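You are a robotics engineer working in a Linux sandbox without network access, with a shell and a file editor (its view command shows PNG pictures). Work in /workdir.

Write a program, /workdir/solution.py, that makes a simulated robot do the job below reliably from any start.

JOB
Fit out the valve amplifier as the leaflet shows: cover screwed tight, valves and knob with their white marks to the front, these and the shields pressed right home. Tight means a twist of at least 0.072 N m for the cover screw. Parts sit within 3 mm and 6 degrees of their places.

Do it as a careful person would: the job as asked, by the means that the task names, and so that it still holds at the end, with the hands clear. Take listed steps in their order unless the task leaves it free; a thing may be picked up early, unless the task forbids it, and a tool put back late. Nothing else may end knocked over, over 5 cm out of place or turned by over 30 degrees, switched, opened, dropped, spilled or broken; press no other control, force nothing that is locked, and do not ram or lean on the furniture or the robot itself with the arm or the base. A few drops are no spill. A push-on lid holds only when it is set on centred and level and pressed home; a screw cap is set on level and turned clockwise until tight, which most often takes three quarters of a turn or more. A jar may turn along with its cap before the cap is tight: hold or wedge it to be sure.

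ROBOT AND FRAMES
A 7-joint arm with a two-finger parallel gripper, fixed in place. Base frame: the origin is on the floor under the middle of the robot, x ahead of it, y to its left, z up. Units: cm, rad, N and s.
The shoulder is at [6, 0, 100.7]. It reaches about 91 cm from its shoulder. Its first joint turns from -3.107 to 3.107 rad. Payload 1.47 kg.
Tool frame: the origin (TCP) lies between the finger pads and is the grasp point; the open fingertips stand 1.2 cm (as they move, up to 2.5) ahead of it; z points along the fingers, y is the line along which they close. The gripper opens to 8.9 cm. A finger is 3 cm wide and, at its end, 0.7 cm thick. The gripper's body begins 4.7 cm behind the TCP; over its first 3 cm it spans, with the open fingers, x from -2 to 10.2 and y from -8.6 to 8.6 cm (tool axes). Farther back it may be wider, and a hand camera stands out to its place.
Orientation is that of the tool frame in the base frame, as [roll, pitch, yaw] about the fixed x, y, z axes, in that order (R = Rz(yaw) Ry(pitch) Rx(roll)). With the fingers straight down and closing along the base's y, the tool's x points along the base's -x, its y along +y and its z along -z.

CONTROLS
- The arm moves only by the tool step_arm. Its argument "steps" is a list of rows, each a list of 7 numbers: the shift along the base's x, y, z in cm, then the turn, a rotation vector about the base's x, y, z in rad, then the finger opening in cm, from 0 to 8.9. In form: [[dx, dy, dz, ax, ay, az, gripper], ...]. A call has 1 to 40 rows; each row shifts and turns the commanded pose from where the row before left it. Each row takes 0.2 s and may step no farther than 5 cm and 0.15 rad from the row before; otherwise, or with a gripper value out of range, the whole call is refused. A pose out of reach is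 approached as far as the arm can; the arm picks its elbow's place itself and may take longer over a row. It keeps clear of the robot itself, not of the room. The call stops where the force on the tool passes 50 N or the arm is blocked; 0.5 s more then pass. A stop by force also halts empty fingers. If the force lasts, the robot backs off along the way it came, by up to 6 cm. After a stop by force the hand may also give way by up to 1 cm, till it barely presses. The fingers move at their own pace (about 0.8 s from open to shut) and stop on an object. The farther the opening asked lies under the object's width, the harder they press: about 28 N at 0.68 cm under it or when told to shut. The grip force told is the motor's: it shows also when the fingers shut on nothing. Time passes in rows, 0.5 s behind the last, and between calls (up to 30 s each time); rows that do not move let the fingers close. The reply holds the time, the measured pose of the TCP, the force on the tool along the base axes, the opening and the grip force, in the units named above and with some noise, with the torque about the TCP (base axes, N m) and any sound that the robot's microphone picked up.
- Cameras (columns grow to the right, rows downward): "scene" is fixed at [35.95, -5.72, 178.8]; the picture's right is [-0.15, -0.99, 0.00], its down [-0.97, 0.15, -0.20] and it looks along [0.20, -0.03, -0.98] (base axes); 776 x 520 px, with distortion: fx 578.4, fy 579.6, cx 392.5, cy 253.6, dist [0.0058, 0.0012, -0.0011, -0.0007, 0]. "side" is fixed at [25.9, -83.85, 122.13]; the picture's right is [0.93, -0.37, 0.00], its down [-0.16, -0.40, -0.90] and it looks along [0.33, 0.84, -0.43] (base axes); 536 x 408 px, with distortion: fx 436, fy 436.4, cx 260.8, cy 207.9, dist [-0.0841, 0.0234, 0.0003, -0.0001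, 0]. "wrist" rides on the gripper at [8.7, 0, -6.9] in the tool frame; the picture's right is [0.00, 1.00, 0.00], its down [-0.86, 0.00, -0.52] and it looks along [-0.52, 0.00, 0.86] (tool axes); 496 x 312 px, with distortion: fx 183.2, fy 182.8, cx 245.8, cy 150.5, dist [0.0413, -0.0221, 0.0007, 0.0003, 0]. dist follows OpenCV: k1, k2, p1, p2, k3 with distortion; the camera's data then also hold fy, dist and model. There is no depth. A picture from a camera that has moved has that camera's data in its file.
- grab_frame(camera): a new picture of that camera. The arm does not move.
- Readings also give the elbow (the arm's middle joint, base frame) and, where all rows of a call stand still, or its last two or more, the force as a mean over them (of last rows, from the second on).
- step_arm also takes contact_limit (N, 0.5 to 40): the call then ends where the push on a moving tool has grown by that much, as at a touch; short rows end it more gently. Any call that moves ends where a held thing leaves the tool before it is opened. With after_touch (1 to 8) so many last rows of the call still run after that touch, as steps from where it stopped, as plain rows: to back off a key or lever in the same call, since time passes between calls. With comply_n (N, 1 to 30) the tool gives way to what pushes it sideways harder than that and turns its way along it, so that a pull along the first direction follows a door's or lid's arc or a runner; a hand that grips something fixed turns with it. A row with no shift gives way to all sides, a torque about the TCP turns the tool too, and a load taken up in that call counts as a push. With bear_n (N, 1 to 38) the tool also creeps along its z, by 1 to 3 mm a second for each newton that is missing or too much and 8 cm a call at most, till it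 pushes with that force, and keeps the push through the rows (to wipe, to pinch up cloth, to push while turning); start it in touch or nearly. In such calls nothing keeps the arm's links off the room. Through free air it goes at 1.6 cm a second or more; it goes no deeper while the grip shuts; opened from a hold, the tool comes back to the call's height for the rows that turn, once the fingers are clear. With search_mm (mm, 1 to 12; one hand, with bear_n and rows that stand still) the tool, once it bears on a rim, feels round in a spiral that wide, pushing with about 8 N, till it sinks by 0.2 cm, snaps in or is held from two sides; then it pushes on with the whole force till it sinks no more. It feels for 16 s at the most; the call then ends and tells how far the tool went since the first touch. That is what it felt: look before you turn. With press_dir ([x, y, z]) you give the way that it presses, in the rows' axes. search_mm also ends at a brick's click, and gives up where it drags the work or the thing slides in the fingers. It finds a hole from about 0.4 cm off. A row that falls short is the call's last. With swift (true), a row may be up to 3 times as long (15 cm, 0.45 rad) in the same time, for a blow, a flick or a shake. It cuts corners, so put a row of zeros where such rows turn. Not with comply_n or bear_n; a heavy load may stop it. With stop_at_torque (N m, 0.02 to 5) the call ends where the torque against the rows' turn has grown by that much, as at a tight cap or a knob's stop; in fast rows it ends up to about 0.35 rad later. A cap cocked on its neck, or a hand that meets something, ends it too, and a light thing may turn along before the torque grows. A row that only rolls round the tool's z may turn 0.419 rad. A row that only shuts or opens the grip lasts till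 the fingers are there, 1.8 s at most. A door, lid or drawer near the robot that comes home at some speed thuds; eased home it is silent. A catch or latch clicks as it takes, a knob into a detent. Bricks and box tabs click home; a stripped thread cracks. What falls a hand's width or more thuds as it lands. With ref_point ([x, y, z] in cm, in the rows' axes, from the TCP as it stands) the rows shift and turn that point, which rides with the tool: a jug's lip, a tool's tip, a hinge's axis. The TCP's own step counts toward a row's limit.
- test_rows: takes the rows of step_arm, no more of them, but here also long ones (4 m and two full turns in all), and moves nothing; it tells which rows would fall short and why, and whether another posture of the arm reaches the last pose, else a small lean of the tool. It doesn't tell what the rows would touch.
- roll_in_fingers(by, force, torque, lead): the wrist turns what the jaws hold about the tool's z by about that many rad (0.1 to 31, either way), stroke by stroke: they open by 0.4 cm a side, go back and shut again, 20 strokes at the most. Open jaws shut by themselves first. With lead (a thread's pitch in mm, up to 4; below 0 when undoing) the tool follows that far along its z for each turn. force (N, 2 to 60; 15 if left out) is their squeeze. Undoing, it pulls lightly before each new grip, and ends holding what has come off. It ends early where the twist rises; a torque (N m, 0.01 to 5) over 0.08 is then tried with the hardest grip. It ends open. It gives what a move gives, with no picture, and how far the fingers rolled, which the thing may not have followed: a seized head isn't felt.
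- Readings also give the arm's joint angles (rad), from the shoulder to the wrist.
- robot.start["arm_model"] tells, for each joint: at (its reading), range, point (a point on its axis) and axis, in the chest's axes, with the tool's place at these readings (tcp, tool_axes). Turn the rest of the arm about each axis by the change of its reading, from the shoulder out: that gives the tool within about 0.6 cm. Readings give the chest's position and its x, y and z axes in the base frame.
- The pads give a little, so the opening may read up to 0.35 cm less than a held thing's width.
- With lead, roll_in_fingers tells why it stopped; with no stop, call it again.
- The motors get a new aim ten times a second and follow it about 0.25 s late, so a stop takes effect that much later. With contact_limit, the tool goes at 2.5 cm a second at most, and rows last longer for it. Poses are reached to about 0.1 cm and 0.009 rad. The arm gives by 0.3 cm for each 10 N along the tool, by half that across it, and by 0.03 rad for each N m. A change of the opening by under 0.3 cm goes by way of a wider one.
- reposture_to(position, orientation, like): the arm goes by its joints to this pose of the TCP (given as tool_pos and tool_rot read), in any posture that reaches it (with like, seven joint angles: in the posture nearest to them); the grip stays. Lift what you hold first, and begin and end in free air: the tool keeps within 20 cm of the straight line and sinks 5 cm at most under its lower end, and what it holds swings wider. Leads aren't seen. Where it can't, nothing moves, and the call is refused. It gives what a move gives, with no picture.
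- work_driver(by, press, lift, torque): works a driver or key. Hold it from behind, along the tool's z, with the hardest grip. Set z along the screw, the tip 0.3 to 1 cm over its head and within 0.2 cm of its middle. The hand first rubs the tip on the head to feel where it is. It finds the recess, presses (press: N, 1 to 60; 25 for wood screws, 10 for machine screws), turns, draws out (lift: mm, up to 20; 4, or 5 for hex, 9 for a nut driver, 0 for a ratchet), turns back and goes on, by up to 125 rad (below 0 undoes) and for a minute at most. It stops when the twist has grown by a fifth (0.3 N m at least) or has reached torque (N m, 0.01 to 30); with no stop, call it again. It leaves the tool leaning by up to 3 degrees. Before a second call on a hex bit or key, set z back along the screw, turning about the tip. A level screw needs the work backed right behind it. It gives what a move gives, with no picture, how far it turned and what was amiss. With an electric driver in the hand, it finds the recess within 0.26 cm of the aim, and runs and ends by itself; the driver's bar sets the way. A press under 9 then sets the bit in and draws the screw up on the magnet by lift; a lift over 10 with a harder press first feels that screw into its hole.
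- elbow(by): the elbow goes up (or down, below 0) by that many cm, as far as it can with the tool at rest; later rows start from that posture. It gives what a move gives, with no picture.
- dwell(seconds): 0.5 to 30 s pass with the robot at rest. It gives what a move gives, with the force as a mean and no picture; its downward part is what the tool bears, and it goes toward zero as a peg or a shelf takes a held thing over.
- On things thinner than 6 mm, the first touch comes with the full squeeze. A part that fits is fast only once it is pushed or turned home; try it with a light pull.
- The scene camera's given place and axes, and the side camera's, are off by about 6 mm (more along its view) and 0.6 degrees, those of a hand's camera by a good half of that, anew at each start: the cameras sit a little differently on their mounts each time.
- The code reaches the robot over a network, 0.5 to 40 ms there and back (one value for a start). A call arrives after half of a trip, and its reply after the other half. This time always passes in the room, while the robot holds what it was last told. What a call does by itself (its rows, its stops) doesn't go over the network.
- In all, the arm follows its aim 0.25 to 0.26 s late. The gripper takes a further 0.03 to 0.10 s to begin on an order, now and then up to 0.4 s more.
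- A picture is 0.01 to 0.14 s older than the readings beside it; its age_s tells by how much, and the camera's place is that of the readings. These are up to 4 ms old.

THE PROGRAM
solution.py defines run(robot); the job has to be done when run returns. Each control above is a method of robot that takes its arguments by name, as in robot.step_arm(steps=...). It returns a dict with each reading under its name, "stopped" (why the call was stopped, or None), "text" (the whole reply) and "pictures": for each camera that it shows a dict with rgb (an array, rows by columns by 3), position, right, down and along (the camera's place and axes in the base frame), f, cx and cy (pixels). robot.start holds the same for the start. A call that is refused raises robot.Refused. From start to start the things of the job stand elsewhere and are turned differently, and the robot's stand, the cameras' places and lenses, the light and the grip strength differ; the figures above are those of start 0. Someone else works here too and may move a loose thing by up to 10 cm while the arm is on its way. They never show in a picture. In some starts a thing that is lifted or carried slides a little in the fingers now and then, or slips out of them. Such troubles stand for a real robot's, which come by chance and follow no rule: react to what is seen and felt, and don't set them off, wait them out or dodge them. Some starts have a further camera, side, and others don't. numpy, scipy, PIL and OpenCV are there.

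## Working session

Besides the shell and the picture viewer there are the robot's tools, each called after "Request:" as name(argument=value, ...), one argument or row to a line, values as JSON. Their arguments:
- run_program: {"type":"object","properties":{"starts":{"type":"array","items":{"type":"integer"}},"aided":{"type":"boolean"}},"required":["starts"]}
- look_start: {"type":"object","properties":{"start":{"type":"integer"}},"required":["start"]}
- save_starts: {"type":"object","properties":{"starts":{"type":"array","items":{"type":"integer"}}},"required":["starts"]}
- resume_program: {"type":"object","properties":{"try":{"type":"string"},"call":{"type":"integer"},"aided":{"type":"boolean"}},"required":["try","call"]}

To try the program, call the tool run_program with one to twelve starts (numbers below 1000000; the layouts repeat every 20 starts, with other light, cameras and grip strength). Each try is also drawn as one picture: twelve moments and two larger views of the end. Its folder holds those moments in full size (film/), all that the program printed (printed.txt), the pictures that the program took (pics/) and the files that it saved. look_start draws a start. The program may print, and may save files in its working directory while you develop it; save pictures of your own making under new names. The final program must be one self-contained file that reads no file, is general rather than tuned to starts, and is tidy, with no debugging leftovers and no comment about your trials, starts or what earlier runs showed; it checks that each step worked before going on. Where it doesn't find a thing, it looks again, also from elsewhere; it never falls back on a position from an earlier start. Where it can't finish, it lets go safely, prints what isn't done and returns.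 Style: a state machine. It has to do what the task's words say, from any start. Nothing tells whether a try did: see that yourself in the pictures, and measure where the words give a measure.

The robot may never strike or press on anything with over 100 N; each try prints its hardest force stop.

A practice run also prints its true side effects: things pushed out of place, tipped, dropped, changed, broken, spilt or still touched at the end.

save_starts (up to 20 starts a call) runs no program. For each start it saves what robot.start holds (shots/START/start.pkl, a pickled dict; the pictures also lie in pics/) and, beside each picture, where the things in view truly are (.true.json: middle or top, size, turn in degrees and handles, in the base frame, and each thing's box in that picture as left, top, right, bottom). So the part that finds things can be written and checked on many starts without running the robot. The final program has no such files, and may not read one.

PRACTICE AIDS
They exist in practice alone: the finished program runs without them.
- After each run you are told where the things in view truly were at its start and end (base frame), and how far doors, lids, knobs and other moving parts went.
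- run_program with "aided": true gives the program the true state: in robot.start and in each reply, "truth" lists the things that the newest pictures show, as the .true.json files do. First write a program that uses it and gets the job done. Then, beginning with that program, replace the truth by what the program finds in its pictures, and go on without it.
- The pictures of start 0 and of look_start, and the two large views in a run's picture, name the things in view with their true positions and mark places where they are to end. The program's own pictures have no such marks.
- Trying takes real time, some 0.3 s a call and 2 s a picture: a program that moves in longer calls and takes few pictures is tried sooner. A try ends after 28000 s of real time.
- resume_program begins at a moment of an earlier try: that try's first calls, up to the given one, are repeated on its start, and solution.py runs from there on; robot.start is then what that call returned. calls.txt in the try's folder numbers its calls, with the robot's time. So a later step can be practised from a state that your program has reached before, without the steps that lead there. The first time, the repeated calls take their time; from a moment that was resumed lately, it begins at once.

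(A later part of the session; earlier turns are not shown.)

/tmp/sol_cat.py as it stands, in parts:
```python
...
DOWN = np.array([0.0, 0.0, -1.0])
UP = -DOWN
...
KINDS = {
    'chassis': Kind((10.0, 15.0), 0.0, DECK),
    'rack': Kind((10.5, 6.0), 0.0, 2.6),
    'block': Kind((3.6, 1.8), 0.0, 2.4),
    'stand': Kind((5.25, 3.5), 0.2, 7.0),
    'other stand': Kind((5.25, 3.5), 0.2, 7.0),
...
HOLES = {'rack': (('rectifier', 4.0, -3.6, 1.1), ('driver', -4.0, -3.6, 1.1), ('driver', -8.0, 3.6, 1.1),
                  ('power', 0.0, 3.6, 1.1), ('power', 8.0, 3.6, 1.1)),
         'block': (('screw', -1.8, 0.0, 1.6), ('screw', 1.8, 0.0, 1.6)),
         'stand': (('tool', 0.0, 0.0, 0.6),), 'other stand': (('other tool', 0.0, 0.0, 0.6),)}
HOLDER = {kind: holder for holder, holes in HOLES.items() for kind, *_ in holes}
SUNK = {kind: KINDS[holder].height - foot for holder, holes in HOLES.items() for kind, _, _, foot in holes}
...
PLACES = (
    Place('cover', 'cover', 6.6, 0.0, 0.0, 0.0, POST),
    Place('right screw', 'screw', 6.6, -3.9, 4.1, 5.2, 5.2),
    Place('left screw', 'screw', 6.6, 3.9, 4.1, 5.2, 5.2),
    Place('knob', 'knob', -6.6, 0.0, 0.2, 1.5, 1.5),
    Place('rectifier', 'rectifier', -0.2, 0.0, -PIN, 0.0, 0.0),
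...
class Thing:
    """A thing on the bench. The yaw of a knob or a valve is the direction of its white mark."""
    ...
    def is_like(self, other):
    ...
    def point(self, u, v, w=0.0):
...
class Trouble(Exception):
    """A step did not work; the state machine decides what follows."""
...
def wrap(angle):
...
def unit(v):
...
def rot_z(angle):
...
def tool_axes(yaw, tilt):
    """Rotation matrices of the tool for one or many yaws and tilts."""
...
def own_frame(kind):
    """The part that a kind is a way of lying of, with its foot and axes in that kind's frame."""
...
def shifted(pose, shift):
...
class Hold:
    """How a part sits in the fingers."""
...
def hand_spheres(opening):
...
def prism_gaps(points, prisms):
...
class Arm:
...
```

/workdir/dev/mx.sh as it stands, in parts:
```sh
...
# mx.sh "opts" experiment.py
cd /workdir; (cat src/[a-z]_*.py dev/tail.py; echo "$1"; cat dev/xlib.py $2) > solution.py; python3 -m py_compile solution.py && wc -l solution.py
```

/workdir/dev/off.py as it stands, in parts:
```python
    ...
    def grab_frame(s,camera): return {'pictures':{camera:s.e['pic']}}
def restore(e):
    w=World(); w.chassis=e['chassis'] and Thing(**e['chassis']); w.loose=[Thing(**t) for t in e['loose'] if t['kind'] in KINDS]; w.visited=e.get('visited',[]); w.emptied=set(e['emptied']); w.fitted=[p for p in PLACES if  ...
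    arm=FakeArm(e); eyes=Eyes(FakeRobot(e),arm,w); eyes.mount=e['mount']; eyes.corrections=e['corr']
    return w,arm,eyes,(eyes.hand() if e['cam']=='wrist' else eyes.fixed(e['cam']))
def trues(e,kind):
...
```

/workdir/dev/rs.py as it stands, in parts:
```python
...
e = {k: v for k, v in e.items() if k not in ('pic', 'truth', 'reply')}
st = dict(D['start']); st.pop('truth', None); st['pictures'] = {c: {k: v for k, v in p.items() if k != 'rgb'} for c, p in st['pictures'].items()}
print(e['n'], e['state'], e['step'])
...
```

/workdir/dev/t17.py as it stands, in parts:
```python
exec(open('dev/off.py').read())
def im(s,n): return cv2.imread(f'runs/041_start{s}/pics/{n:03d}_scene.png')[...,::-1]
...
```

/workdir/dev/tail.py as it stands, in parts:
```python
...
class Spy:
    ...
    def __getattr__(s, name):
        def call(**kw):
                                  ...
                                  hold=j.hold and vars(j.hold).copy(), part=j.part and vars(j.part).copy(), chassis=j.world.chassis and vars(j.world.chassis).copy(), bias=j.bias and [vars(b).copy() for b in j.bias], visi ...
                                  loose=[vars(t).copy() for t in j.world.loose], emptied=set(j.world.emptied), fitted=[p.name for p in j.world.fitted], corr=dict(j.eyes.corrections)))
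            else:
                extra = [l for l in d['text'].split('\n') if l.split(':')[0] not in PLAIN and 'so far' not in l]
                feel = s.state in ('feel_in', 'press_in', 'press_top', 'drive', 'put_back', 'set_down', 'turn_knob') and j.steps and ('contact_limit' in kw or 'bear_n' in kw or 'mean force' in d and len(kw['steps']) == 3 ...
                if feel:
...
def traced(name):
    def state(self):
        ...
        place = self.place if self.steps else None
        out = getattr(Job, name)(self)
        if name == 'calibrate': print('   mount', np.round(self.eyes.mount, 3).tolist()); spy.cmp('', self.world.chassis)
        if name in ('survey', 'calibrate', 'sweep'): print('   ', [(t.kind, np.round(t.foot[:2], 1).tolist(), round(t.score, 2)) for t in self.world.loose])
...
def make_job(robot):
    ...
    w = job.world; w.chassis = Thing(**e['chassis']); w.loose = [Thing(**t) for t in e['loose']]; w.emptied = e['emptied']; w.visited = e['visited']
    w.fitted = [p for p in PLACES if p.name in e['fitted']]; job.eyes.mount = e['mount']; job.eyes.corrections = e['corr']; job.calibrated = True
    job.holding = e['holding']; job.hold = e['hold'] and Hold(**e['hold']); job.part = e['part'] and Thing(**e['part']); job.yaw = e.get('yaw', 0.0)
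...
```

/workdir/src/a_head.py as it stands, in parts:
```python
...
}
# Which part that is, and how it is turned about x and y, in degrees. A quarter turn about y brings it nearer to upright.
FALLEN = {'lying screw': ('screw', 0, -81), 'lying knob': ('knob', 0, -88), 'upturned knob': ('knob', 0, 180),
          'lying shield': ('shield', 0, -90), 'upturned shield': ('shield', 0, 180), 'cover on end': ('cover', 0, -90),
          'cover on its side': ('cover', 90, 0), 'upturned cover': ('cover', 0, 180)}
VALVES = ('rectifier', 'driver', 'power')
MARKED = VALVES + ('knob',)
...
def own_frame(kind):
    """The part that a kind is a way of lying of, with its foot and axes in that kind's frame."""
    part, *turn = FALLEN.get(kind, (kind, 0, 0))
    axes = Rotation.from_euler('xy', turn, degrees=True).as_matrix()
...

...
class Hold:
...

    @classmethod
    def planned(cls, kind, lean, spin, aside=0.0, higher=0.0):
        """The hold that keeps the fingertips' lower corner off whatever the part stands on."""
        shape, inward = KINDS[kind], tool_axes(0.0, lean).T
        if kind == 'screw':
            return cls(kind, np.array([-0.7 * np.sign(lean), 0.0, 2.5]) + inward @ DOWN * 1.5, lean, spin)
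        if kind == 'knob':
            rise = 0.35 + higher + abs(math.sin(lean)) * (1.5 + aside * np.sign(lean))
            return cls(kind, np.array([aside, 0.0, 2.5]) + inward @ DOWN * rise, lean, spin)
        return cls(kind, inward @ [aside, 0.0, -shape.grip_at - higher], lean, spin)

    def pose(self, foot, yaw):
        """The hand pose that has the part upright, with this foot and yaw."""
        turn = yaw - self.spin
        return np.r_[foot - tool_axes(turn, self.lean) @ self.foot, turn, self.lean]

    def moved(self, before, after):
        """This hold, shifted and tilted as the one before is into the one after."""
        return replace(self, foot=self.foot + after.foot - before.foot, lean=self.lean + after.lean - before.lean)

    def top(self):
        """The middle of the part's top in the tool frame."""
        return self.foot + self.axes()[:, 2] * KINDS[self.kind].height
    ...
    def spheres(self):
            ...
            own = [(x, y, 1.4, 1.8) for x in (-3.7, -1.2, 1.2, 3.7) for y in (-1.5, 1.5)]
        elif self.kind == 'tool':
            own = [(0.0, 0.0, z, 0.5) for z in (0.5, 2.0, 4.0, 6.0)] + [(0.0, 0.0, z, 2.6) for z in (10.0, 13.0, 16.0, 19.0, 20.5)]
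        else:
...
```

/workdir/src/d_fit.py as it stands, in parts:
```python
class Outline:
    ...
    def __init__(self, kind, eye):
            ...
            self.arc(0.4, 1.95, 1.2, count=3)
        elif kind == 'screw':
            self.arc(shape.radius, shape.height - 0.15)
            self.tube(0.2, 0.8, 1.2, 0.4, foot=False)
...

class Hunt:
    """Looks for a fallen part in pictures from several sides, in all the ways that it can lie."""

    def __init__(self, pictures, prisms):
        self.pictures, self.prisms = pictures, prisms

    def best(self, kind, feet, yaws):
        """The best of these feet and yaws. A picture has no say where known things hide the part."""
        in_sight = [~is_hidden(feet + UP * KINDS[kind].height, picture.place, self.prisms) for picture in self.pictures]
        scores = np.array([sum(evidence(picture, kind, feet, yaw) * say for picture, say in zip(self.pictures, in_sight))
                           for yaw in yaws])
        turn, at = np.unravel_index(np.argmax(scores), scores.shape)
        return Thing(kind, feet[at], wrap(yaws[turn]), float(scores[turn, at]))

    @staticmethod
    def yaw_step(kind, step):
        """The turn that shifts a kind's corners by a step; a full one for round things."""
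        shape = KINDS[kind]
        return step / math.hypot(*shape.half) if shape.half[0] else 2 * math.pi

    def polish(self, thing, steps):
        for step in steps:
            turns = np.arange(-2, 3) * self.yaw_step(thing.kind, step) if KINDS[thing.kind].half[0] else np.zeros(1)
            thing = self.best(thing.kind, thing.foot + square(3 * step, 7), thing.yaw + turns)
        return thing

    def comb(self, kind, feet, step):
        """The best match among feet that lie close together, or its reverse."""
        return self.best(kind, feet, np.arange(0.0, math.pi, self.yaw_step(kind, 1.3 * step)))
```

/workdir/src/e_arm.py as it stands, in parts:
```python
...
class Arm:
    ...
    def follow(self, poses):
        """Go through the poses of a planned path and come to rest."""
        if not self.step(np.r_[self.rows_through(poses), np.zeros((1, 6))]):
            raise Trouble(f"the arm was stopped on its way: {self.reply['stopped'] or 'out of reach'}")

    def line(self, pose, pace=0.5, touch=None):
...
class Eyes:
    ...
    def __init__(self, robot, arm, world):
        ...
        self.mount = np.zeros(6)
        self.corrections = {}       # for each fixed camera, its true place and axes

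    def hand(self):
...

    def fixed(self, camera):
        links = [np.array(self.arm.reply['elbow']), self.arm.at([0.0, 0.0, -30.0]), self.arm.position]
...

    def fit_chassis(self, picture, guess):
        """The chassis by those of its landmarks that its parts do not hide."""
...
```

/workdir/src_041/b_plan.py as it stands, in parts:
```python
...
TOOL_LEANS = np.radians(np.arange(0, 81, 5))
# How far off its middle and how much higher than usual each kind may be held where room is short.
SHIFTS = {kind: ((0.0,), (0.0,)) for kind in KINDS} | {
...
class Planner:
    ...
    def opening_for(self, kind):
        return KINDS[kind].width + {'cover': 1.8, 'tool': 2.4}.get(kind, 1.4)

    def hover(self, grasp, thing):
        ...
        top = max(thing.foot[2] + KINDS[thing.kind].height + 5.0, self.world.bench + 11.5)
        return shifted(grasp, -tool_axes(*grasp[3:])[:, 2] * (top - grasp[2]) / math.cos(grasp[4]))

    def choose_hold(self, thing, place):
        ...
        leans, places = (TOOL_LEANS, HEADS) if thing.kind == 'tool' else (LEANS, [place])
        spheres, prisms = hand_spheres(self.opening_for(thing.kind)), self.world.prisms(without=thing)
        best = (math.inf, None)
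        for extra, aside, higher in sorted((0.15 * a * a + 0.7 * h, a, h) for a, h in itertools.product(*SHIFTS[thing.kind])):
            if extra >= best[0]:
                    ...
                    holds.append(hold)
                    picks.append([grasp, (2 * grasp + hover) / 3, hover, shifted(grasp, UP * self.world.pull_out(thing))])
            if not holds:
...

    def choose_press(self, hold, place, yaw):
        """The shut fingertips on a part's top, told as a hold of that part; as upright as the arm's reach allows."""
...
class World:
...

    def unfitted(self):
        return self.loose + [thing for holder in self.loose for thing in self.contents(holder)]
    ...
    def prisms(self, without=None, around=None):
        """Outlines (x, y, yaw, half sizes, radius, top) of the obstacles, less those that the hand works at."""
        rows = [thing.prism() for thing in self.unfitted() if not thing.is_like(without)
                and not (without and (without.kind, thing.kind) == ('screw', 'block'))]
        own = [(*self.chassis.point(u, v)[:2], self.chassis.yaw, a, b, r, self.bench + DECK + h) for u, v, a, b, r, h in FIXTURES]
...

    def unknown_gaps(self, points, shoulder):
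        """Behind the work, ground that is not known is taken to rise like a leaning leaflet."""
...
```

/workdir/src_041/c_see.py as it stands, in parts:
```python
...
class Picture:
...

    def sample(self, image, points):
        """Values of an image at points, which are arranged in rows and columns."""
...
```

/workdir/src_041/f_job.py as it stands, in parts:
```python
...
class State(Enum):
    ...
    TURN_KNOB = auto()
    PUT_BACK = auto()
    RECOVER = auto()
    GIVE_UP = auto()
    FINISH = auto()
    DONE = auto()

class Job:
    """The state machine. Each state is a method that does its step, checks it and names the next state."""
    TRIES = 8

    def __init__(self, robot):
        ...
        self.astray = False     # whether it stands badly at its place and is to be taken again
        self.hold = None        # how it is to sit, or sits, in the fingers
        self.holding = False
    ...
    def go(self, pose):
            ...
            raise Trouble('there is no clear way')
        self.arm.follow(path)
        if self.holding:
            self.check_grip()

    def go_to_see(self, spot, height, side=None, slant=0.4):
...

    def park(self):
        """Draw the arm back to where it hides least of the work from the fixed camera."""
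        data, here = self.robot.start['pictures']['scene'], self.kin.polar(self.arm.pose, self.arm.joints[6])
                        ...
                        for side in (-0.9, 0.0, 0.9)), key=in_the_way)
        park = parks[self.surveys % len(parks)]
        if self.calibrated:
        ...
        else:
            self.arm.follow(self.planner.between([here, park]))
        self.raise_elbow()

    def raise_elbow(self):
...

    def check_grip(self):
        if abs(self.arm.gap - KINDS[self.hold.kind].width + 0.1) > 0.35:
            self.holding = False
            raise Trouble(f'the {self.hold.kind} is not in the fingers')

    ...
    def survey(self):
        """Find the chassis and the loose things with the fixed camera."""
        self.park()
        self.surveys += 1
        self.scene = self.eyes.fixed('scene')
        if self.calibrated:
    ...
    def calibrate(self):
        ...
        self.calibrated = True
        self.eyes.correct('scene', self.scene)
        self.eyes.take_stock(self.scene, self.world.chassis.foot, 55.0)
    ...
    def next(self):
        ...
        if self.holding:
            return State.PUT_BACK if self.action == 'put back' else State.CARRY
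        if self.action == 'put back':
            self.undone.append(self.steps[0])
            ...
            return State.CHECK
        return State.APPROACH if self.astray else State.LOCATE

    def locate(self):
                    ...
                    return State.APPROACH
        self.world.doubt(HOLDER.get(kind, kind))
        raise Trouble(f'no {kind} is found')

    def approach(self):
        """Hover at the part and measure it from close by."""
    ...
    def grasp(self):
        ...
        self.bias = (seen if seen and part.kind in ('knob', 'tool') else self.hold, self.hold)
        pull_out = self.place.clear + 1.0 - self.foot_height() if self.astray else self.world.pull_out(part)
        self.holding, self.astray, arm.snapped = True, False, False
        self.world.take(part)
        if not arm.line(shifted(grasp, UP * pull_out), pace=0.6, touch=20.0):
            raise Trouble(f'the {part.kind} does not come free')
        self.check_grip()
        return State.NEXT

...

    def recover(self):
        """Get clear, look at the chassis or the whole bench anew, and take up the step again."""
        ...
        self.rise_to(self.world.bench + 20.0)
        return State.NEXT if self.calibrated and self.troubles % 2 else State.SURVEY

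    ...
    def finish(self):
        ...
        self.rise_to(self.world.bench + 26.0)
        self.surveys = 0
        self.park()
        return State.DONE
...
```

View /workdir/v/near.png

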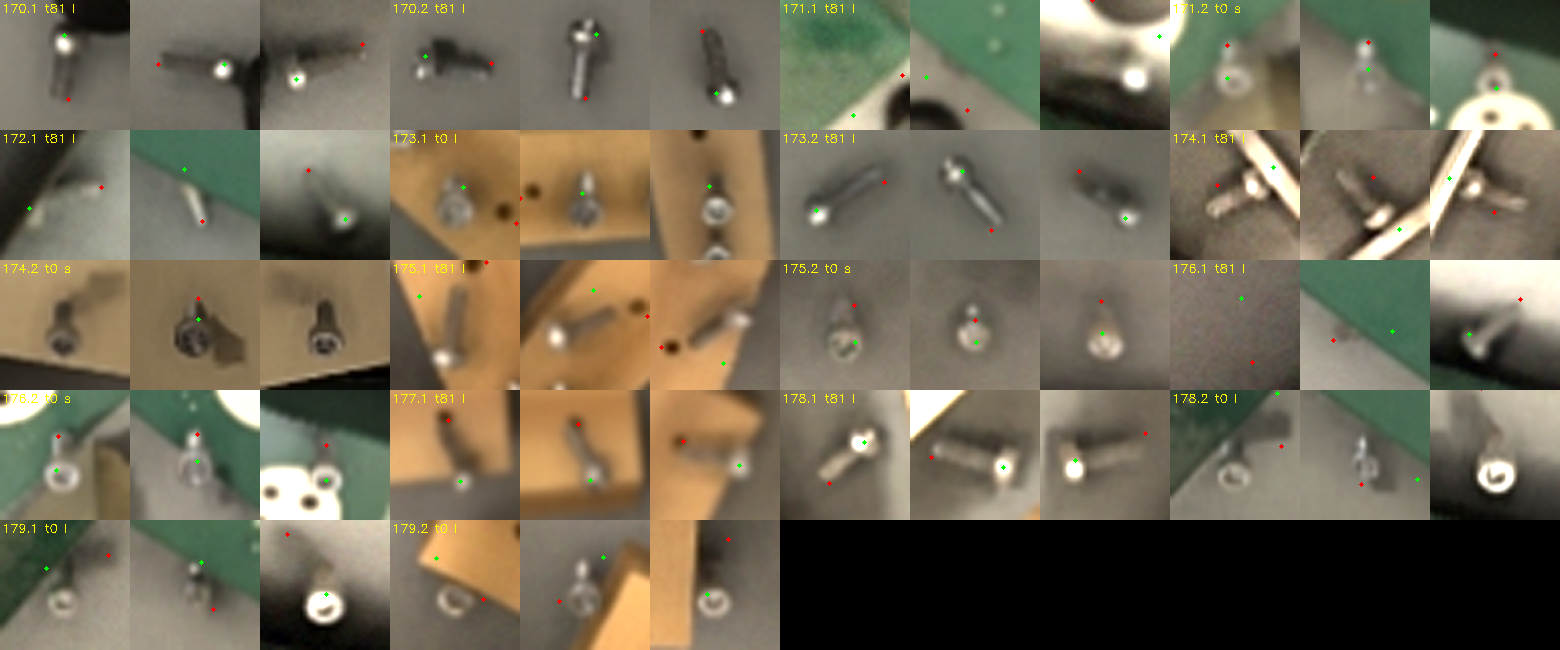

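```bash
cd /workdir; cat dev/ed.py; cat dev/xlib.py; cp -r src src_pre_seek; cat > /tmp/e1.py <<'E'
exec(open('dev/ed.py').read())
# ---- head
sub('a', """# Which part that is, and how it is turned about x and y, in degrees. A quarter turn about y brings it nearer to upright.
FALLEN = {'lying screw': ('screw', 0, -81), 'lying knob': ('knob', 0, -88), 'upturned knob': ('knob', 0, 180),
          'lying shield': ('shield', 0, -90), 'upturned shield': ('shield', 0, 180), 'cover on end': ('cover', 0, -90),
          'cover on its side': ('cover', 90, 0), 'upturned cover': ('cover', 0, 180)}
""", """# Which part that is, its turns about x and y in degrees, and at how many yaws a quarter turn about y brings it nearer upright.
FALLEN = {'lying screw': ('screw', 0, -81, 1), 'lying knob': ('knob', 0, -88, 1), 'upturned knob': ('knob', 0, 180, 18),
          'lying shield': ('shield', 0, -90, 1), 'upturned shield': ('shield', 0, 180, 18), 'cover on end': ('cover', 0, -90, 1),
          'cover on its side': ('cover', 90, 0, 2), 'upturned cover': ('cover', 0, 180, 2)}
WAYS = {part: [part] + [kind for kind in FALLEN if FALLEN[kind][0] == part] for part in ('cover', 'screw', 'knob', 'shield')}
""")
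sub('a', "part, *turn = FALLEN.get(kind, (kind, 0, 0))", "part, *turn, _ = FALLEN.get(kind, (kind, 0, 0, 1))")
sub('a', """    def pose(self, foot, yaw):
""", """    @classmethod
    def pinch(cls, kind, lean, spin):
        \"\"\"A hold on a fallen part. One that tumbles it takes an upper corner, so as to clear the ground before and after.\"\"\"
        shape, hold = KINDS[kind], cls(kind, np.zeros(3), lean, spin)
        sine, cosine = abs(math.sin(lean)), math.cos(lean)
        ahead = min(3.0 * sine - shape.half[0], shape.half[0] + shape.radius - 0.3 - 1.5 * cosine) * hold.tumbles
        tips = (-1.9, 0.0, 0.08) if kind == 'lying screw' else (ahead, 0.0, max(shape.grip_at - 3.0 * cosine, 0.3 + 1.5 * sine))
        return replace(hold, foot=(0.0, 0.0, 2.5) - hold.axes() @ tips)

    @property
    def tumbles(self):
        \"\"\"Whether the hand leans enough to give a fallen part a quarter turn.\"\"\"
        return abs(self.lean) > 0.45

    def tumbled(self):
        \"\"\"This hold as it is when a fallen part is set down on its end, or else just as it lay.\"\"\"
        shape = KINDS[self.kind]
        end = self.foot + self.axes() @ (shape.half[0] + shape.radius, 0.0, shape.height / 2)
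        return replace(self, foot=end, lean=self.lean - math.copysign(math.pi / 2, self.lean)) if self.tumbles else self

    def pose(self, foot, yaw):
""")
sub('a', """        elif self.kind == 'tool':
            own = [(0.0, 0.0, z, 0.5)""", """        elif self.kind in FALLEN:
            half = np.r_[np.add(shape.half, shape.radius), shape.height / 2]
            r = half.min()
            own = [(x, y, z + half[2], 1.25 * r) for x, y, z in itertools.product(*(np.linspace(r - h, h - r, 3) for h in half))]
        elif self.kind == 'tool':
            own = [(0.0, 0.0, z, 0.5)""")
# ---- plan
sub('b', """# How far off its middle""", """# Leans and spins for taking a fallen part: the first four can tumble it, the others only move it to a better place.
PINCHES = np.radians([(60, 0), (50, 0), (-30, 180), (-40, 180), *itertools.product((0, 20, -20), (0, 180))])
# How far off its middle""")
sub('b', """{'cover': 1.8, 'tool': 2.4}.get(kind, 1.4)""", """(1.8 if kind in WAYS['cover'] else 2.4 if kind == 'tool' else 1.4)""")
sub('b', """        return shifted(grasp, -tool_axes(*grasp[3:])[:, 2] * (top - grasp[2]) / math.cos(grasp[4]))
""", """        way = UP if thing.kind in FALLEN else -tool_axes(*grasp[3:])[:, 2] / math.cos(grasp[4])
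        return shifted(grasp, way * (top - grasp[2]))
""")
sub('b', """self.world.prisms(without=thing)
        best = (math.inf, None)
""", """self.world.prisms_at(thing)
        best, pull_out = (math.inf, None), self.world.pull_out(thing)
""")
sub('b', "shifted(grasp, UP * self.world.pull_out(thing))", "shifted(grasp, UP * pull_out)")
sub('b', """    def choose_press(self""", """    def choose_pinch(self, thing):
        \"\"\"The cheapest hold on a fallen part, or None, and the part with the yaw that goes with that hold.\"\"\"
        count = FALLEN[thing.kind][3]
        pinches = [(0.0, math.pi)] if thing.kind == 'lying screw' else PINCHES
        options = [(Hold.pinch(thing.kind, *pinch), replace(thing, yaw=thing.yaw + 2 * math.pi * turn / count))
                   for pinch in pinches for turn in range(count)]
        grasps = [hold.pose(part.foot, part.yaw) for hold, part in options]
        poses = np.array([np.linspace(grasp, self.hover(grasp, thing), 4) for grasp in grasps])
        cost = self.cost(poses, hand_spheres(self.opening_for(thing.kind)), self.world.prisms_at(thing))
        cost += [6.0 * (not hold.tumbles) + 0.2 * abs(self.kin.polar(grasp)[3]) for (hold, _), grasp in zip(options, grasps)]
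        return options[np.argmin(cost)] if np.isfinite(cost.min()) else (None, thing)

    def choose_rest(self, hold, start):
        \"\"\"A free spot on the bench for a fallen part, and the hand's pose there. It points to the robot, for the next hold.\"\"\"
        spots = [spot for spot in self.world.ground(np.array(self.world.visited)) if spot[2] == self.world.bench]
        options = [(spot, hold.tumbled().pose(spot, self.kin.azimuth(spot) + math.pi + turn), abs(turn) * (not hold.tumbles))
                   for spot in spots for turn in np.radians(np.arange(-180, 180, 15))]
        spheres = np.r_[hand_spheres(self.opening_for(hold.kind)), hold.spheres()]
        cost = self.cost(np.array([[pose, shifted(pose, UP * 8.0)] for _, pose, _ in options]), spheres, self.world.prisms())
        cost += [turn + 0.03 * math.dist(spot, start[:3]) + 0.2 * abs(self.kin.polar(pose)[3]) for spot, pose, turn in options]
        if not np.isfinite(cost.min()):
            raise Trouble(f'there is no room to set the {hold.kind} down')
        return options[np.argmin(cost)][:2]

    def choose_press(self""")
sub('b', """    @staticmethod
    def pull_out(thing):
        \"\"\"How far a part must rise straight up to be free of what it stands in.\"\"\"
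        return SUNK.get(thing.kind, 0.0) + 1.0
""", """    def ground(self, points, without=None):
        \"\"\"The points of the known things' tops, or of the bench, that lie over or under these.\"\"\"
        prisms = self.prisms(without)
        return np.c_[points[:, :2], np.where(prism_gaps(points, prisms) < 0, prisms[:, 6], 0.0).max(1).clip(self.bench)]

    def pull_out(self, thing):
        \"\"\"How far a part must rise straight up to be free of what it stands in.\"\"\"
        return max(self.ground(thing.foot[None], thing)[0, 2] - thing.foot[2], 0.0) + 1.0
""")
sub('b', """if not thing.is_like(without)
                and not (without and (without.kind, thing.kind) == ('screw', 'block'))]""", """if not thing.is_like(without)]""")
sub('b', """    def unknown_gaps(""", """    def prisms_at(self, thing):
        \"\"\"The obstacles for a hand that takes a thing; its fingertips may come close to what that stands on.\"\"\"
        rows = self.prisms(without=thing)
        rows[(prism_gaps(thing.foot, rows) < 0) & (rows[:, 6] < thing.foot[2] + 1.2), 6] -= 1.5
        return rows

    def unknown_gaps(""")
# ---- see
sub('c', """    def sample(self""", """    def mask_thing(self, thing, margin):
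        \"\"\"Mark what a thing hides, and a margin round it.\"\"\"
        shape = KINDS[thing.kind]
        u, v = np.add(shape.half, shape.radius + margin)
        corners = self.project([thing.point(*corner) for corner in itertools.product((-u, u), (-v, v), (0.0, shape.height))])
        cv2.fillConvexPoly(self.free, cv2.convexHull(np.round(corners).astype(np.int32)), 0)

    def edges(self):
        return np.sqrt(sum((slope ** 2).sum(2) for slope in self.slopes))

    def sample(self""")
# ---- fit
s=open('src/d_fit.py').read(); s=s[:s.index('class Hunt:')]+'''class Hunt:
    """Looks for a lost part in pictures from several sides, in all the ways that it can lie."""
    STEPS = {'cover': 0.5, 'shield': 0.4, 'knob': 0.25, 'screw': 0.15}

    def __init__(self, pictures, world):
        self.pictures, self.world, self.prisms = pictures, world, world.prisms()

    def find(self, part, spot, reach, guesses):
        """The best match among these guesses and on the ground within reach of a spot."""
        step, tiles = self.STEPS[part], math.ceil(reach / 3.5)
        matches = []
        for middle in spot + square(reach - reach / tiles, tiles):
            feet = self.world.ground(middle + square(reach / tiles - step / 2, round(2 * reach / tiles / step)))
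            matches += [self.best(kind, feet, np.arange(0.0, math.pi, self.yaw_step(kind, 1.3 * step))) for kind in WAYS[part]]
        matches = sorted(matches, key=lambda thing: -thing.score)[:8] + guesses
        matches = [self.polish(replace(thing, yaw=thing.yaw + flip), step) for thing in matches for flip in (0.0, math.pi)]
        return max(matches, key=lambda thing: thing.score)

    def best(self, kind, feet, yaws):
        """The best of these feet and yaws. A picture has no say where known things hide the part."""
        in_sight = [~is_hidden(feet + UP * KINDS[kind].height, picture.place, self.prisms) for picture in self.pictures]
        scores = np.array([sum(evidence(picture, kind, feet, yaw) * say for picture, say in zip(self.pictures, in_sight))
                           for yaw in yaws]) / len(self.pictures)
        turn, at = np.unravel_index(np.argmax(scores), scores.shape)
        return Thing(kind, feet[at], wrap(yaws[turn]), float(scores[turn, at]))

    @staticmethod
    def yaw_step(kind, step):
        """The turn that shifts a kind's corners by a step; a full one for round things."""
        shape = KINDS[kind]
        return step / math.hypot(*shape.half) if shape.half[0] else 2 * math.pi

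    def polish(self, thing, step):
        for fine in (step / 2, step / 5):
            turns = np.arange(-2, 3) * self.yaw_step(thing.kind, fine) if KINDS[thing.kind].half[0] else np.zeros(1)
            thing = self.best(thing.kind, thing.foot + square(3 * fine, 7), thing.yaw + turns)
        if thing.kind in WAYS['knob']:
            thing.score += 8.0 * min(self.line_clarity(thing), 0.6)
        return thing

    def line_clarity(self, knob):
        """A knob's outline is the same from both ends; how clearly does its white line show on the end taken for its top?"""
        _, foot, axes = own_frame(knob.kind)
        foot, axes = knob.point(*foot), rot_z(knob.yaw) @ axes
        facing = [picture for picture in self.pictures if unit(picture.place - foot) @ axes[:, 2] > 0.35]
        return max((find_mark(picture, 'knob', foot, axes)[1] for picture in facing), default=0.25)
'''
open('src/d_fit.py','w').write(s)
# ---- arm and eyes
sub('e', """come to rest.\"\"\"
        if not self.step(np.r_[self.rows_through(poses), np.zeros((1, 6))]):
            raise Trouble(f"the arm was stopped on its way: {self.reply['stopped'] or 'out of reach'}")
""", """come to rest; tells whether it got there.\"\"\"
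        return self.step(np.r_[self.rows_through(poses), np.zeros((1, 6))])
""")
s=open('src/e_arm.py').read()
i,j=s.index("    def fixed(self, camera):"), s.index("    def fit_chassis(self")
s=s[:i]+'''    def fixed(self):
        """A picture of the fixed camera, less what the arm hides."""
        data = self.robot.grab_frame(camera='scene')['pictures']['scene']
        picture = Picture(data, data['position'])
        if self.first is not None:
            picture.place, picture.axes = self.first.place, self.first.axes
        links = [np.array(self.arm.reply['elbow']), self.arm.at([0.0, 0.0, -30.0]), self.arm.position]
        centres = np.concatenate([np.linspace(a, b, 10) for a, b in zip(links, links[1:])])
        picture.mask_out(centres, np.full(len(centres), 6.0))
        self.mask(picture, hand_spheres(self.arm.gap))
        return picture

    def correct(self, picture):
        """Shift the fixed camera so that it shows the chassis where the hand's camera has measured it."""
        self.first, true = picture, self.world.chassis
        seen = find_chassis(picture, true.foot, 5.0)
        if seen is not None:
            freedoms = np.r_[level_freedoms(0.3, 0.02), [np.r_[3.0 * unit(true.foot - picture.place), 0, 0, 0]]]
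            foot, axes, _ = fit_outline(picture, 'chassis', seen.foot, rot_z(seen.yaw), freedoms)
            turn = rot_z(true.yaw) @ axes.T
            picture.place, picture.axes = true.foot + turn @ (picture.place - foot), turn @ picture.axes

    def novelties(self, part, near, count):
        """Spots where the fixed camera shows edges that it did not show at first, on the scale of a part and near a point."""
        picture, world, size = self.fixed(), self.world, KINDS[part].width / 2
        for place in world.fitted:
            picture.mask_thing(world.at_home(place), 0.6)
        new = np.maximum(picture.edges() - 1.3 * cv2.dilate(self.first.edges(), np.ones((3, 3))) - 0.02, 0.0)
        new = np.minimum(new, 0.15) * cv2.erode(picture.free & self.first.free, np.ones((5, 5)))
        scale, (x, y) = picture.focal[0] / (picture.place[2] - world.bench), picture.project(near)
        rows, columns = np.indices(new.shape)
        heat = cv2.GaussianBlur(new, (0, 0), size * scale) / (1 + (np.hypot(columns - x, rows - y) / scale / 15.0) ** 2)
        spots = []
        for _ in range(count):
            pixel = cv2.minMaxLoc(heat)[3]
            cv2.circle(heat, pixel, round((1.5 + 1.5 * size) * scale), 0.0, -1)
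            ray = np.linspace(picture.on_level(pixel, world.bench + 14.0), picture.on_level(pixel, world.bench), 71)
            under = world.ground(ray)
            spots.append(under[np.argmax(ray[:, 2] < under[:, 2] + 1.5 * size)])
        return spots

'''+s[j:]
open('src/e_arm.py','w').write(s)
sub('e', "        self.corrections = {}       # for each fixed camera, its true place and axes\n", "        self.first = None           # the fixed camera's picture from before the work, with its true place and axes\n")
sub('e', "        if kind == 'screw':\n            return None", "        if kind == 'screw' or kind in FALLEN:\n            return None")
# ---- job
sub('f', "    PUT_BACK = auto()\n", "    PUT_BACK = auto()\n    SEEK = auto()\n    INSPECT = auto()\n    TUMBLE = auto()\n")
sub('f', "    TRIES = 8", "    TRIES = 10")
sub('f', """        self.hold = None        # how""", """        self.lost = None        # where it was last known to be, while it is lost
        self.spots = []         # where it is to be looked for, and how far round each spot
        self.hold = None        # how""")
sub('f', """        self.arm.follow(path)
        if self.holding:
            self.check_grip()
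""", """        arrived = self.arm.follow(path)
        if self.holding:        # a slip is felt some rows late
            self.check_grip(path[max(np.argmin(np.linalg.norm(path[:, :3] - self.arm.position, axis=1)) - 4, 0), :3])
        if not arrived:
            raise Trouble(f"the arm was stopped on its way: {self.arm.reply['stopped'] or 'out of reach'}")
""")
sub('f', "    def park(self):\n        \"\"\"Draw the arm back to where it hides least of the work from the fixed camera.\"\"\"", "    def park(self, choice=0):\n        \"\"\"Draw the arm back to where it hides least of the work from the fixed camera, or to the next best place.\"\"\"")
sub('f', "parks[self.surveys % len(parks)]", "parks[choice % len(parks)]")
sub('f', """        else:
            self.arm.follow(self.planner.between([here, park]))
""", """        elif not self.arm.follow(self.planner.between([here, park])):
            raise Trouble('the arm cannot draw back')
""")
sub('f', """    def check_grip(self):
        if abs(self.arm.gap - KINDS[self.hold.kind].width + 0.1) > 0.35:
            self.holding = False
""", """    def check_grip(self, last_seen=None):
        if abs(self.arm.gap - KINDS[self.hold.kind].width + 0.1) > 0.35:
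            if self.holding:
                self.lost = self.arm.position if last_seen is None else last_seen
            self.holding = False
""")
sub('f', "        self.park()\n        self.surveys += 1\n        self.scene = self.eyes.fixed('scene')", "        self.park(self.surveys)\n        self.surveys += 1\n        self.scene = self.eyes.fixed()")
sub('f', "self.eyes.correct('scene', self.scene)", "self.eyes.correct(self.scene)")
sub('f', "        self.surveys = 0\n        self.park()", "        self.park()")
sub('f', """            return State.PUT_BACK if self.action == 'put back' else State.CARRY
""", """            return State.PUT_BACK if self.action == 'put back' else State.TUMBLE if self.hold.kind in FALLEN else State.CARRY
""")
sub('f', """        return State.APPROACH if self.astray else State.LOCATE
""", """        if self.lost is not None and self.place.kind in WAYS:
            return State.SEEK
        return State.APPROACH if self.astray else State.LOCATE
""")
sub('f', """        self.world.doubt(HOLDER.get(kind, kind))
""", """        self.world.doubt(HOLDER.get(kind, kind))
        if self.troubles > 1:       # it may have been knocked over
            self.lost = next((thing.foot for thing in self.world.of_kind(kind)), self.site)
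""")
sub('f', """        pull_out = self.place.clear + 1.0 - self.foot_height() if self.astray else self.world.pull_out(part)
        self.holding, self.astray, arm.snapped = True, False, False
        self.world.take(part)
        if not arm.line(shifted(grasp, UP * pull_out), pace=0.6, touch=20.0):
            raise Trouble(f'the {part.kind} does not come free')
        self.check_grip()
""", """        self.holding, self.astray, self.lost, arm.snapped = True, False, None, False
        self.world.take(part)
        free = arm.line(shifted(grasp, UP * self.world.pull_out(part)), pace=0.6, touch=20.0)
        self.check_grip()
        if not free:
            raise Trouble(f'the {part.kind} does not come free')
""")
sub('f', """    def recover(self):""", """    def seek(self):
        \"\"\"List where a lost part may be: where the fixed camera shows something new, or else round where it was lost.\"\"\"
        world, kind = self.world, self.place.kind
        world.loose = [thing for thing in world.loose if thing.kind not in WAYS[kind] or (thing.score and not thing.is_like(self.part))]
        self.arm.opening = 8.9
        self.park(self.troubles // 3)
        reach = min(1.5 * KINDS[kind].width, 7.0)
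        self.spots = [(spot, reach) for spot in self.eyes.novelties(kind, self.lost, 3)]
        self.spots += [(world.ground(self.lost[None])[0], 14.0)] * (kind != 'screw')
        return State.INSPECT

    def inspect(self):
        \"\"\"Look at the next of those spots from four sides. If the part is there, choose a hold for the way that it lies.\"\"\"
        world, kind = self.world, self.place.kind
        spot, reach = self.spots.pop(0)
        height = 17.0 + max(KINDS[way].height for way in WAYS[kind])
        sides = self.kin.azimuth(spot) + np.array([2.3, 0.8, -0.8, -2.3]) * math.copysign(1.0, -self.arm.joints[6])
        pictures = [self.eyes.hand() for side in sides + 0.3 * (self.troubles % 3 - 1) if self.go_to_see(spot, height, side, 0.7)]
        guesses = [thing for thing in world.seats(kind) if math.dist(thing.foot[:2], spot[:2]) < reach + 2.0]
        part = Hunt(pictures, world).find(kind, spot, reach, guesses) if len(pictures) > 1 else Thing(kind, spot)
        self.found = part
        if part.score < Hunt.PROOF[kind]:
            if self.spots:
                return State.INSPECT
            self.lost = None
            raise Trouble(f'the lost {kind} is not found')
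        if math.dist(part.foot[:2], spot[:2]) > 5.0:
            self.spots.insert(0, (part.foot, 3.5))
            return State.INSPECT
        marks = [mark for picture in pictures if (mark := self.eyes.mark(picture, part.kind, part.foot, np.eye(3))) is not None]
        part.yaw = min(marks, key=lambda mark: np.abs(wrap(np.array(marks) - mark)).sum(), default=part.yaw)
        self.hold, self.part = self.planner.choose_pinch(part) if part.kind in FALLEN else (self.planner.choose_hold(part, self.place)[1], part)
        self.lost = part.foot
        world.loose.append(self.part)
        if self.hold is None:
            raise Trouble(f'the hand has no room at the {part.kind}')
        self.arm.opening = self.planner.opening_for(part.kind)
        self.go(self.planner.hover(self.hold.pose(self.part.foot, self.part.yaw), self.part))
        return State.GRASP

    def tumble(self):
        \"\"\"Set a fallen part down on free ground, a quarter turn nearer to upright.\"\"\"
        spot, rest = self.planner.choose_rest(self.hold, self.arm.pose)
        self.go(shifted(rest, UP * 2.5))
        self.arm.line(shifted(rest, DOWN * 1.5), pace=0.2, touch=3.0)
        self.check_grip()
        if self.arm.position[2] > rest[2] + 1.5:
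            raise Trouble(f'something is in the way of the {self.hold.kind}')
        self.let_go(self.part)
        self.rise_to(self.world.bench + 17.0)
        self.lost, self.spots, self.troubles = spot, [(spot, 3.5)], self.troubles + 1
        return State.INSPECT if self.troubles < self.TRIES else State.GIVE_UP

    def recover(self):""")
sub('f', "return State.NEXT if self.calibrated and self.troubles % 2 else State.SURVEY", "return State.NEXT if self.calibrated and (self.troubles % 2 or self.lost is not None) else State.SURVEY")
sub('b', """    def unfitted(self):""", """    def seats(self, kind):
        \"\"\"How a part may stand that has fallen onto a place for its kind, or back into a hole of its holder.\"\"\"
        places = [place for place in PLACES if place.kind == kind and place not in self.fitted]
        seats = [self.at_home(replace(place, home=height)) for place in places for height in {place.home, place.meet}]
        return seats + [Thing(kind, holder.point(*at)) for holder in self.loose
                        for number, (of, *at) in enumerate(HOLES.get(holder.kind, ())) if of == kind and (holder.kind, number) in self.emptied]

    def unfitted(self):""")
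sub('d', """'screw': 0.15}
""", """'screw': 0.15}
    PROOF = {'cover': 20.0, 'shield': 8.0, 'knob': 7.0, 'screw': 3.0}
""")
E
python3 /tmp/e1.py && dev/mk.sh final
```

```text
def sub(path, old, new):
    path='/workdir/src/'+[f for f in __import__('os').listdir('/workdir/src') if f.startswith(path) and f.endswith('.py')][0]
    s=open(path).read(); assert s.count(old)==1,(path,old,s.count(old)); open(path,'w').write(s.replace(old,new))


def truths(robot, *names, cam='wrist'):
    T = robot.grab_frame(camera=cam)['truth']
    return [x for x in T if NAMES.get(x['name']) in names]
def show(T):
    return [(x['name'][-6:], x['centre'], x['yaw'], x['tilt']) for x in T]
def say(arm, tag=''):
    d = arm.reply
    extra = [l for l in d['text'].split('\n') if l.split(':')[0] not in ('t', 'tool_pos', 'tool_rot', 'force', 'mean force', 'moment', 'finger_gap', 'gripper_force', 'joint angles', 'elbow', 'chest position', 'chest axes', "joints allow a turn about the tool's z of")]
    print(tag, f"t={d['t']} p={d['tool_pos']} F={d.get('mean force', d['force'])} gap={d['finger_gap']}", [e[:60] for e in extra])
2221 solution.py
```

```bash
cd /workdir; python3 - <<'E'
import re
s=open('dev/tail.py').read()
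s=s.replace("corr=dict(j.eyes.corrections)))","corr=j.eyes.first and (j.eyes.first.place, j.eyes.first.axes), lost=j.lost, troubles=j.troubles, spot=getattr(s, 'spot', None)))")
s=s.replace("job.eyes.corrections = e['corr']; ","job.eyes.first = e['corr'] and Picture(e['first'], e['first']['position']); job.eyes.first.place, job.eyes.first.axes = e['corr']; job.lost = e['lost']; job.troubles = e['troubles']; ")
s=s.replace("""        out = getattr(Job, name)(self)
""","""        if name == 'inspect': spy.spot = (spy.n, *self.spots[0]); self.found = None
        try: out = getattr(Job, name)(self)
        finally:
            if name == 'inspect' and self.found is not None:
                f = self.found; c = f.foot + UP * KINDS[f.kind].height / 2
                x = min((x for x in spy.truth if NAMES.get(x['name']) == place.kind), key=lambda x: math.dist(x['centre'], c), default=None)
                print(f'  INSPECT spot {spy.spot[1]} {spy.spot[2]} -> {f.kind} {f.foot} yaw {math.degrees(f.yaw):.0f} s={f.score:.1f}', x and f"err {c - x['centre']} tilt {x['tilt']} yaw {x['yaw']}", f'cpu {time.process_time() - t0:.1f}')
        if name == 'seek': print('  SEEK lost', self.lost, 'spots', [p for p, _ in self.spots], 'true', [x['centre'] for x in spy.truth if NAMES.get(x['name']) == place.kind])
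        if name == 'inspect' and out is State.GRASP: print(f'   hold {self.hold.foot} lean {math.degrees(self.hold.lean):.1f} spin {math.degrees(self.hold.spin):.1f}')
""")
s=s.replace("feel = s.state in (","feel = not (j.hold and j.hold.kind in FALLEN) and s.state in (")
open('dev/tail.py','w').write(s)
s=open('dev/rs.py').read()
s=s.replace("st = dict(D['start'])","e['first'] = next(x['pic'] for x in D['log'] if x['cam'] == 'scene')\nst = dict(D['start'])")
open('dev/rs.py','w').write(s)
s=open('dev/off.py').read()
s=s.replace("eyes.corrections=e['corr']\n","\n    if e['cam']=='scene' and isinstance(e['corr'],tuple): eyes.first=Picture(first or e['pic'],e['pic']['position']); eyes.first.place,eyes.first.axes=e['corr']\n").replace("eyes.fixed(e['cam'])","eyes.fixed()").replace("def restore(e):","def restore(e,first=None):")
open('dev/off.py','w').write(s)
E
cat > dev/x13.py <<'E'
# drop each part once on purpose (often tilted) and let the job recover
def experiment(spy, job):
    arm = job.arm; rng = np.random.default_rng(int(abs(spy.start['pictures']['scene']['position'][0] * 1000)))
    done, carry, give_up = set(), job.carry, job.give_up
    def dropping():
        kind = job.place.kind
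        if job.place not in done and kind in DROP:
            done.add(job.place); spy.state = 'drop'
            job.yaw, _ = job.planner.choose_yaw(job.hold, job.place)
            sp = np.r_[hand_spheres(arm.gap), job.hold.spheres()]
            path = job.planner.route(arm.pose, arm.joints[6], job.over(job.place.clear + 2.0), sp, kind)
            k = min(int(rng.integers(2, 10 if kind == 'cover' else 20)), len(path) - 2)
            rows = arm.rows_through(path); shut = arm.opening
            if rng.random() < TILTED.get(kind, 0):
                arm.step(rows[:k]); job.rise_to(arm.position[2] + 2.5)
                axis = arm.axes[:, 0] * rng.choice([-1, 1]) if rng.random() < 0.6 else arm.axes[:, 1] * np.sign(arm.axes[:, 1] @ np.cross(arm.axes[:, 2], arm.axes[:, 0]))
                arm.step([np.r_[0, 0, 0.3, axis * 0.1]] * int(rng.integers(5, 9)))
                arm.fingers(8.9); at = arm.position
                job.rise_to(job.world.bench + 22); p = arm.pose; p[4] = 0; arm.line(p, pace=2)
            else:
                steps = [[*map(float, r), float(shut if i < k else KINDS[kind].width + 0.8)] for i, r in enumerate(rows[:k + 5])]
                arm.note(spy.step_arm(steps=steps)); at = path[k + 1, :3]
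                arm.opening = KINDS[kind].width + 0.8; job.rise_to(job.world.bench + 20)
            arm.fingers(shut); job.check_grip(at)
        return carry()
    def skip():
        print('SKIPPED', job.place.name)
        if job.holding: return give_up()
        job.lost = None; job.astray = False; job.rise_to(job.world.bench + 22); return job.step_done()
    job.carry, job.give_up = dropping, skip
    job.run()
E
dev/mx.sh "ONLY=('cover','knob','shield'); DROP=ONLY; TILTED={'cover':0.8,'knob':0.8,'shield':0.5}; PEEK=True" dev/x13.py
```

```text
2367 solution.py
```

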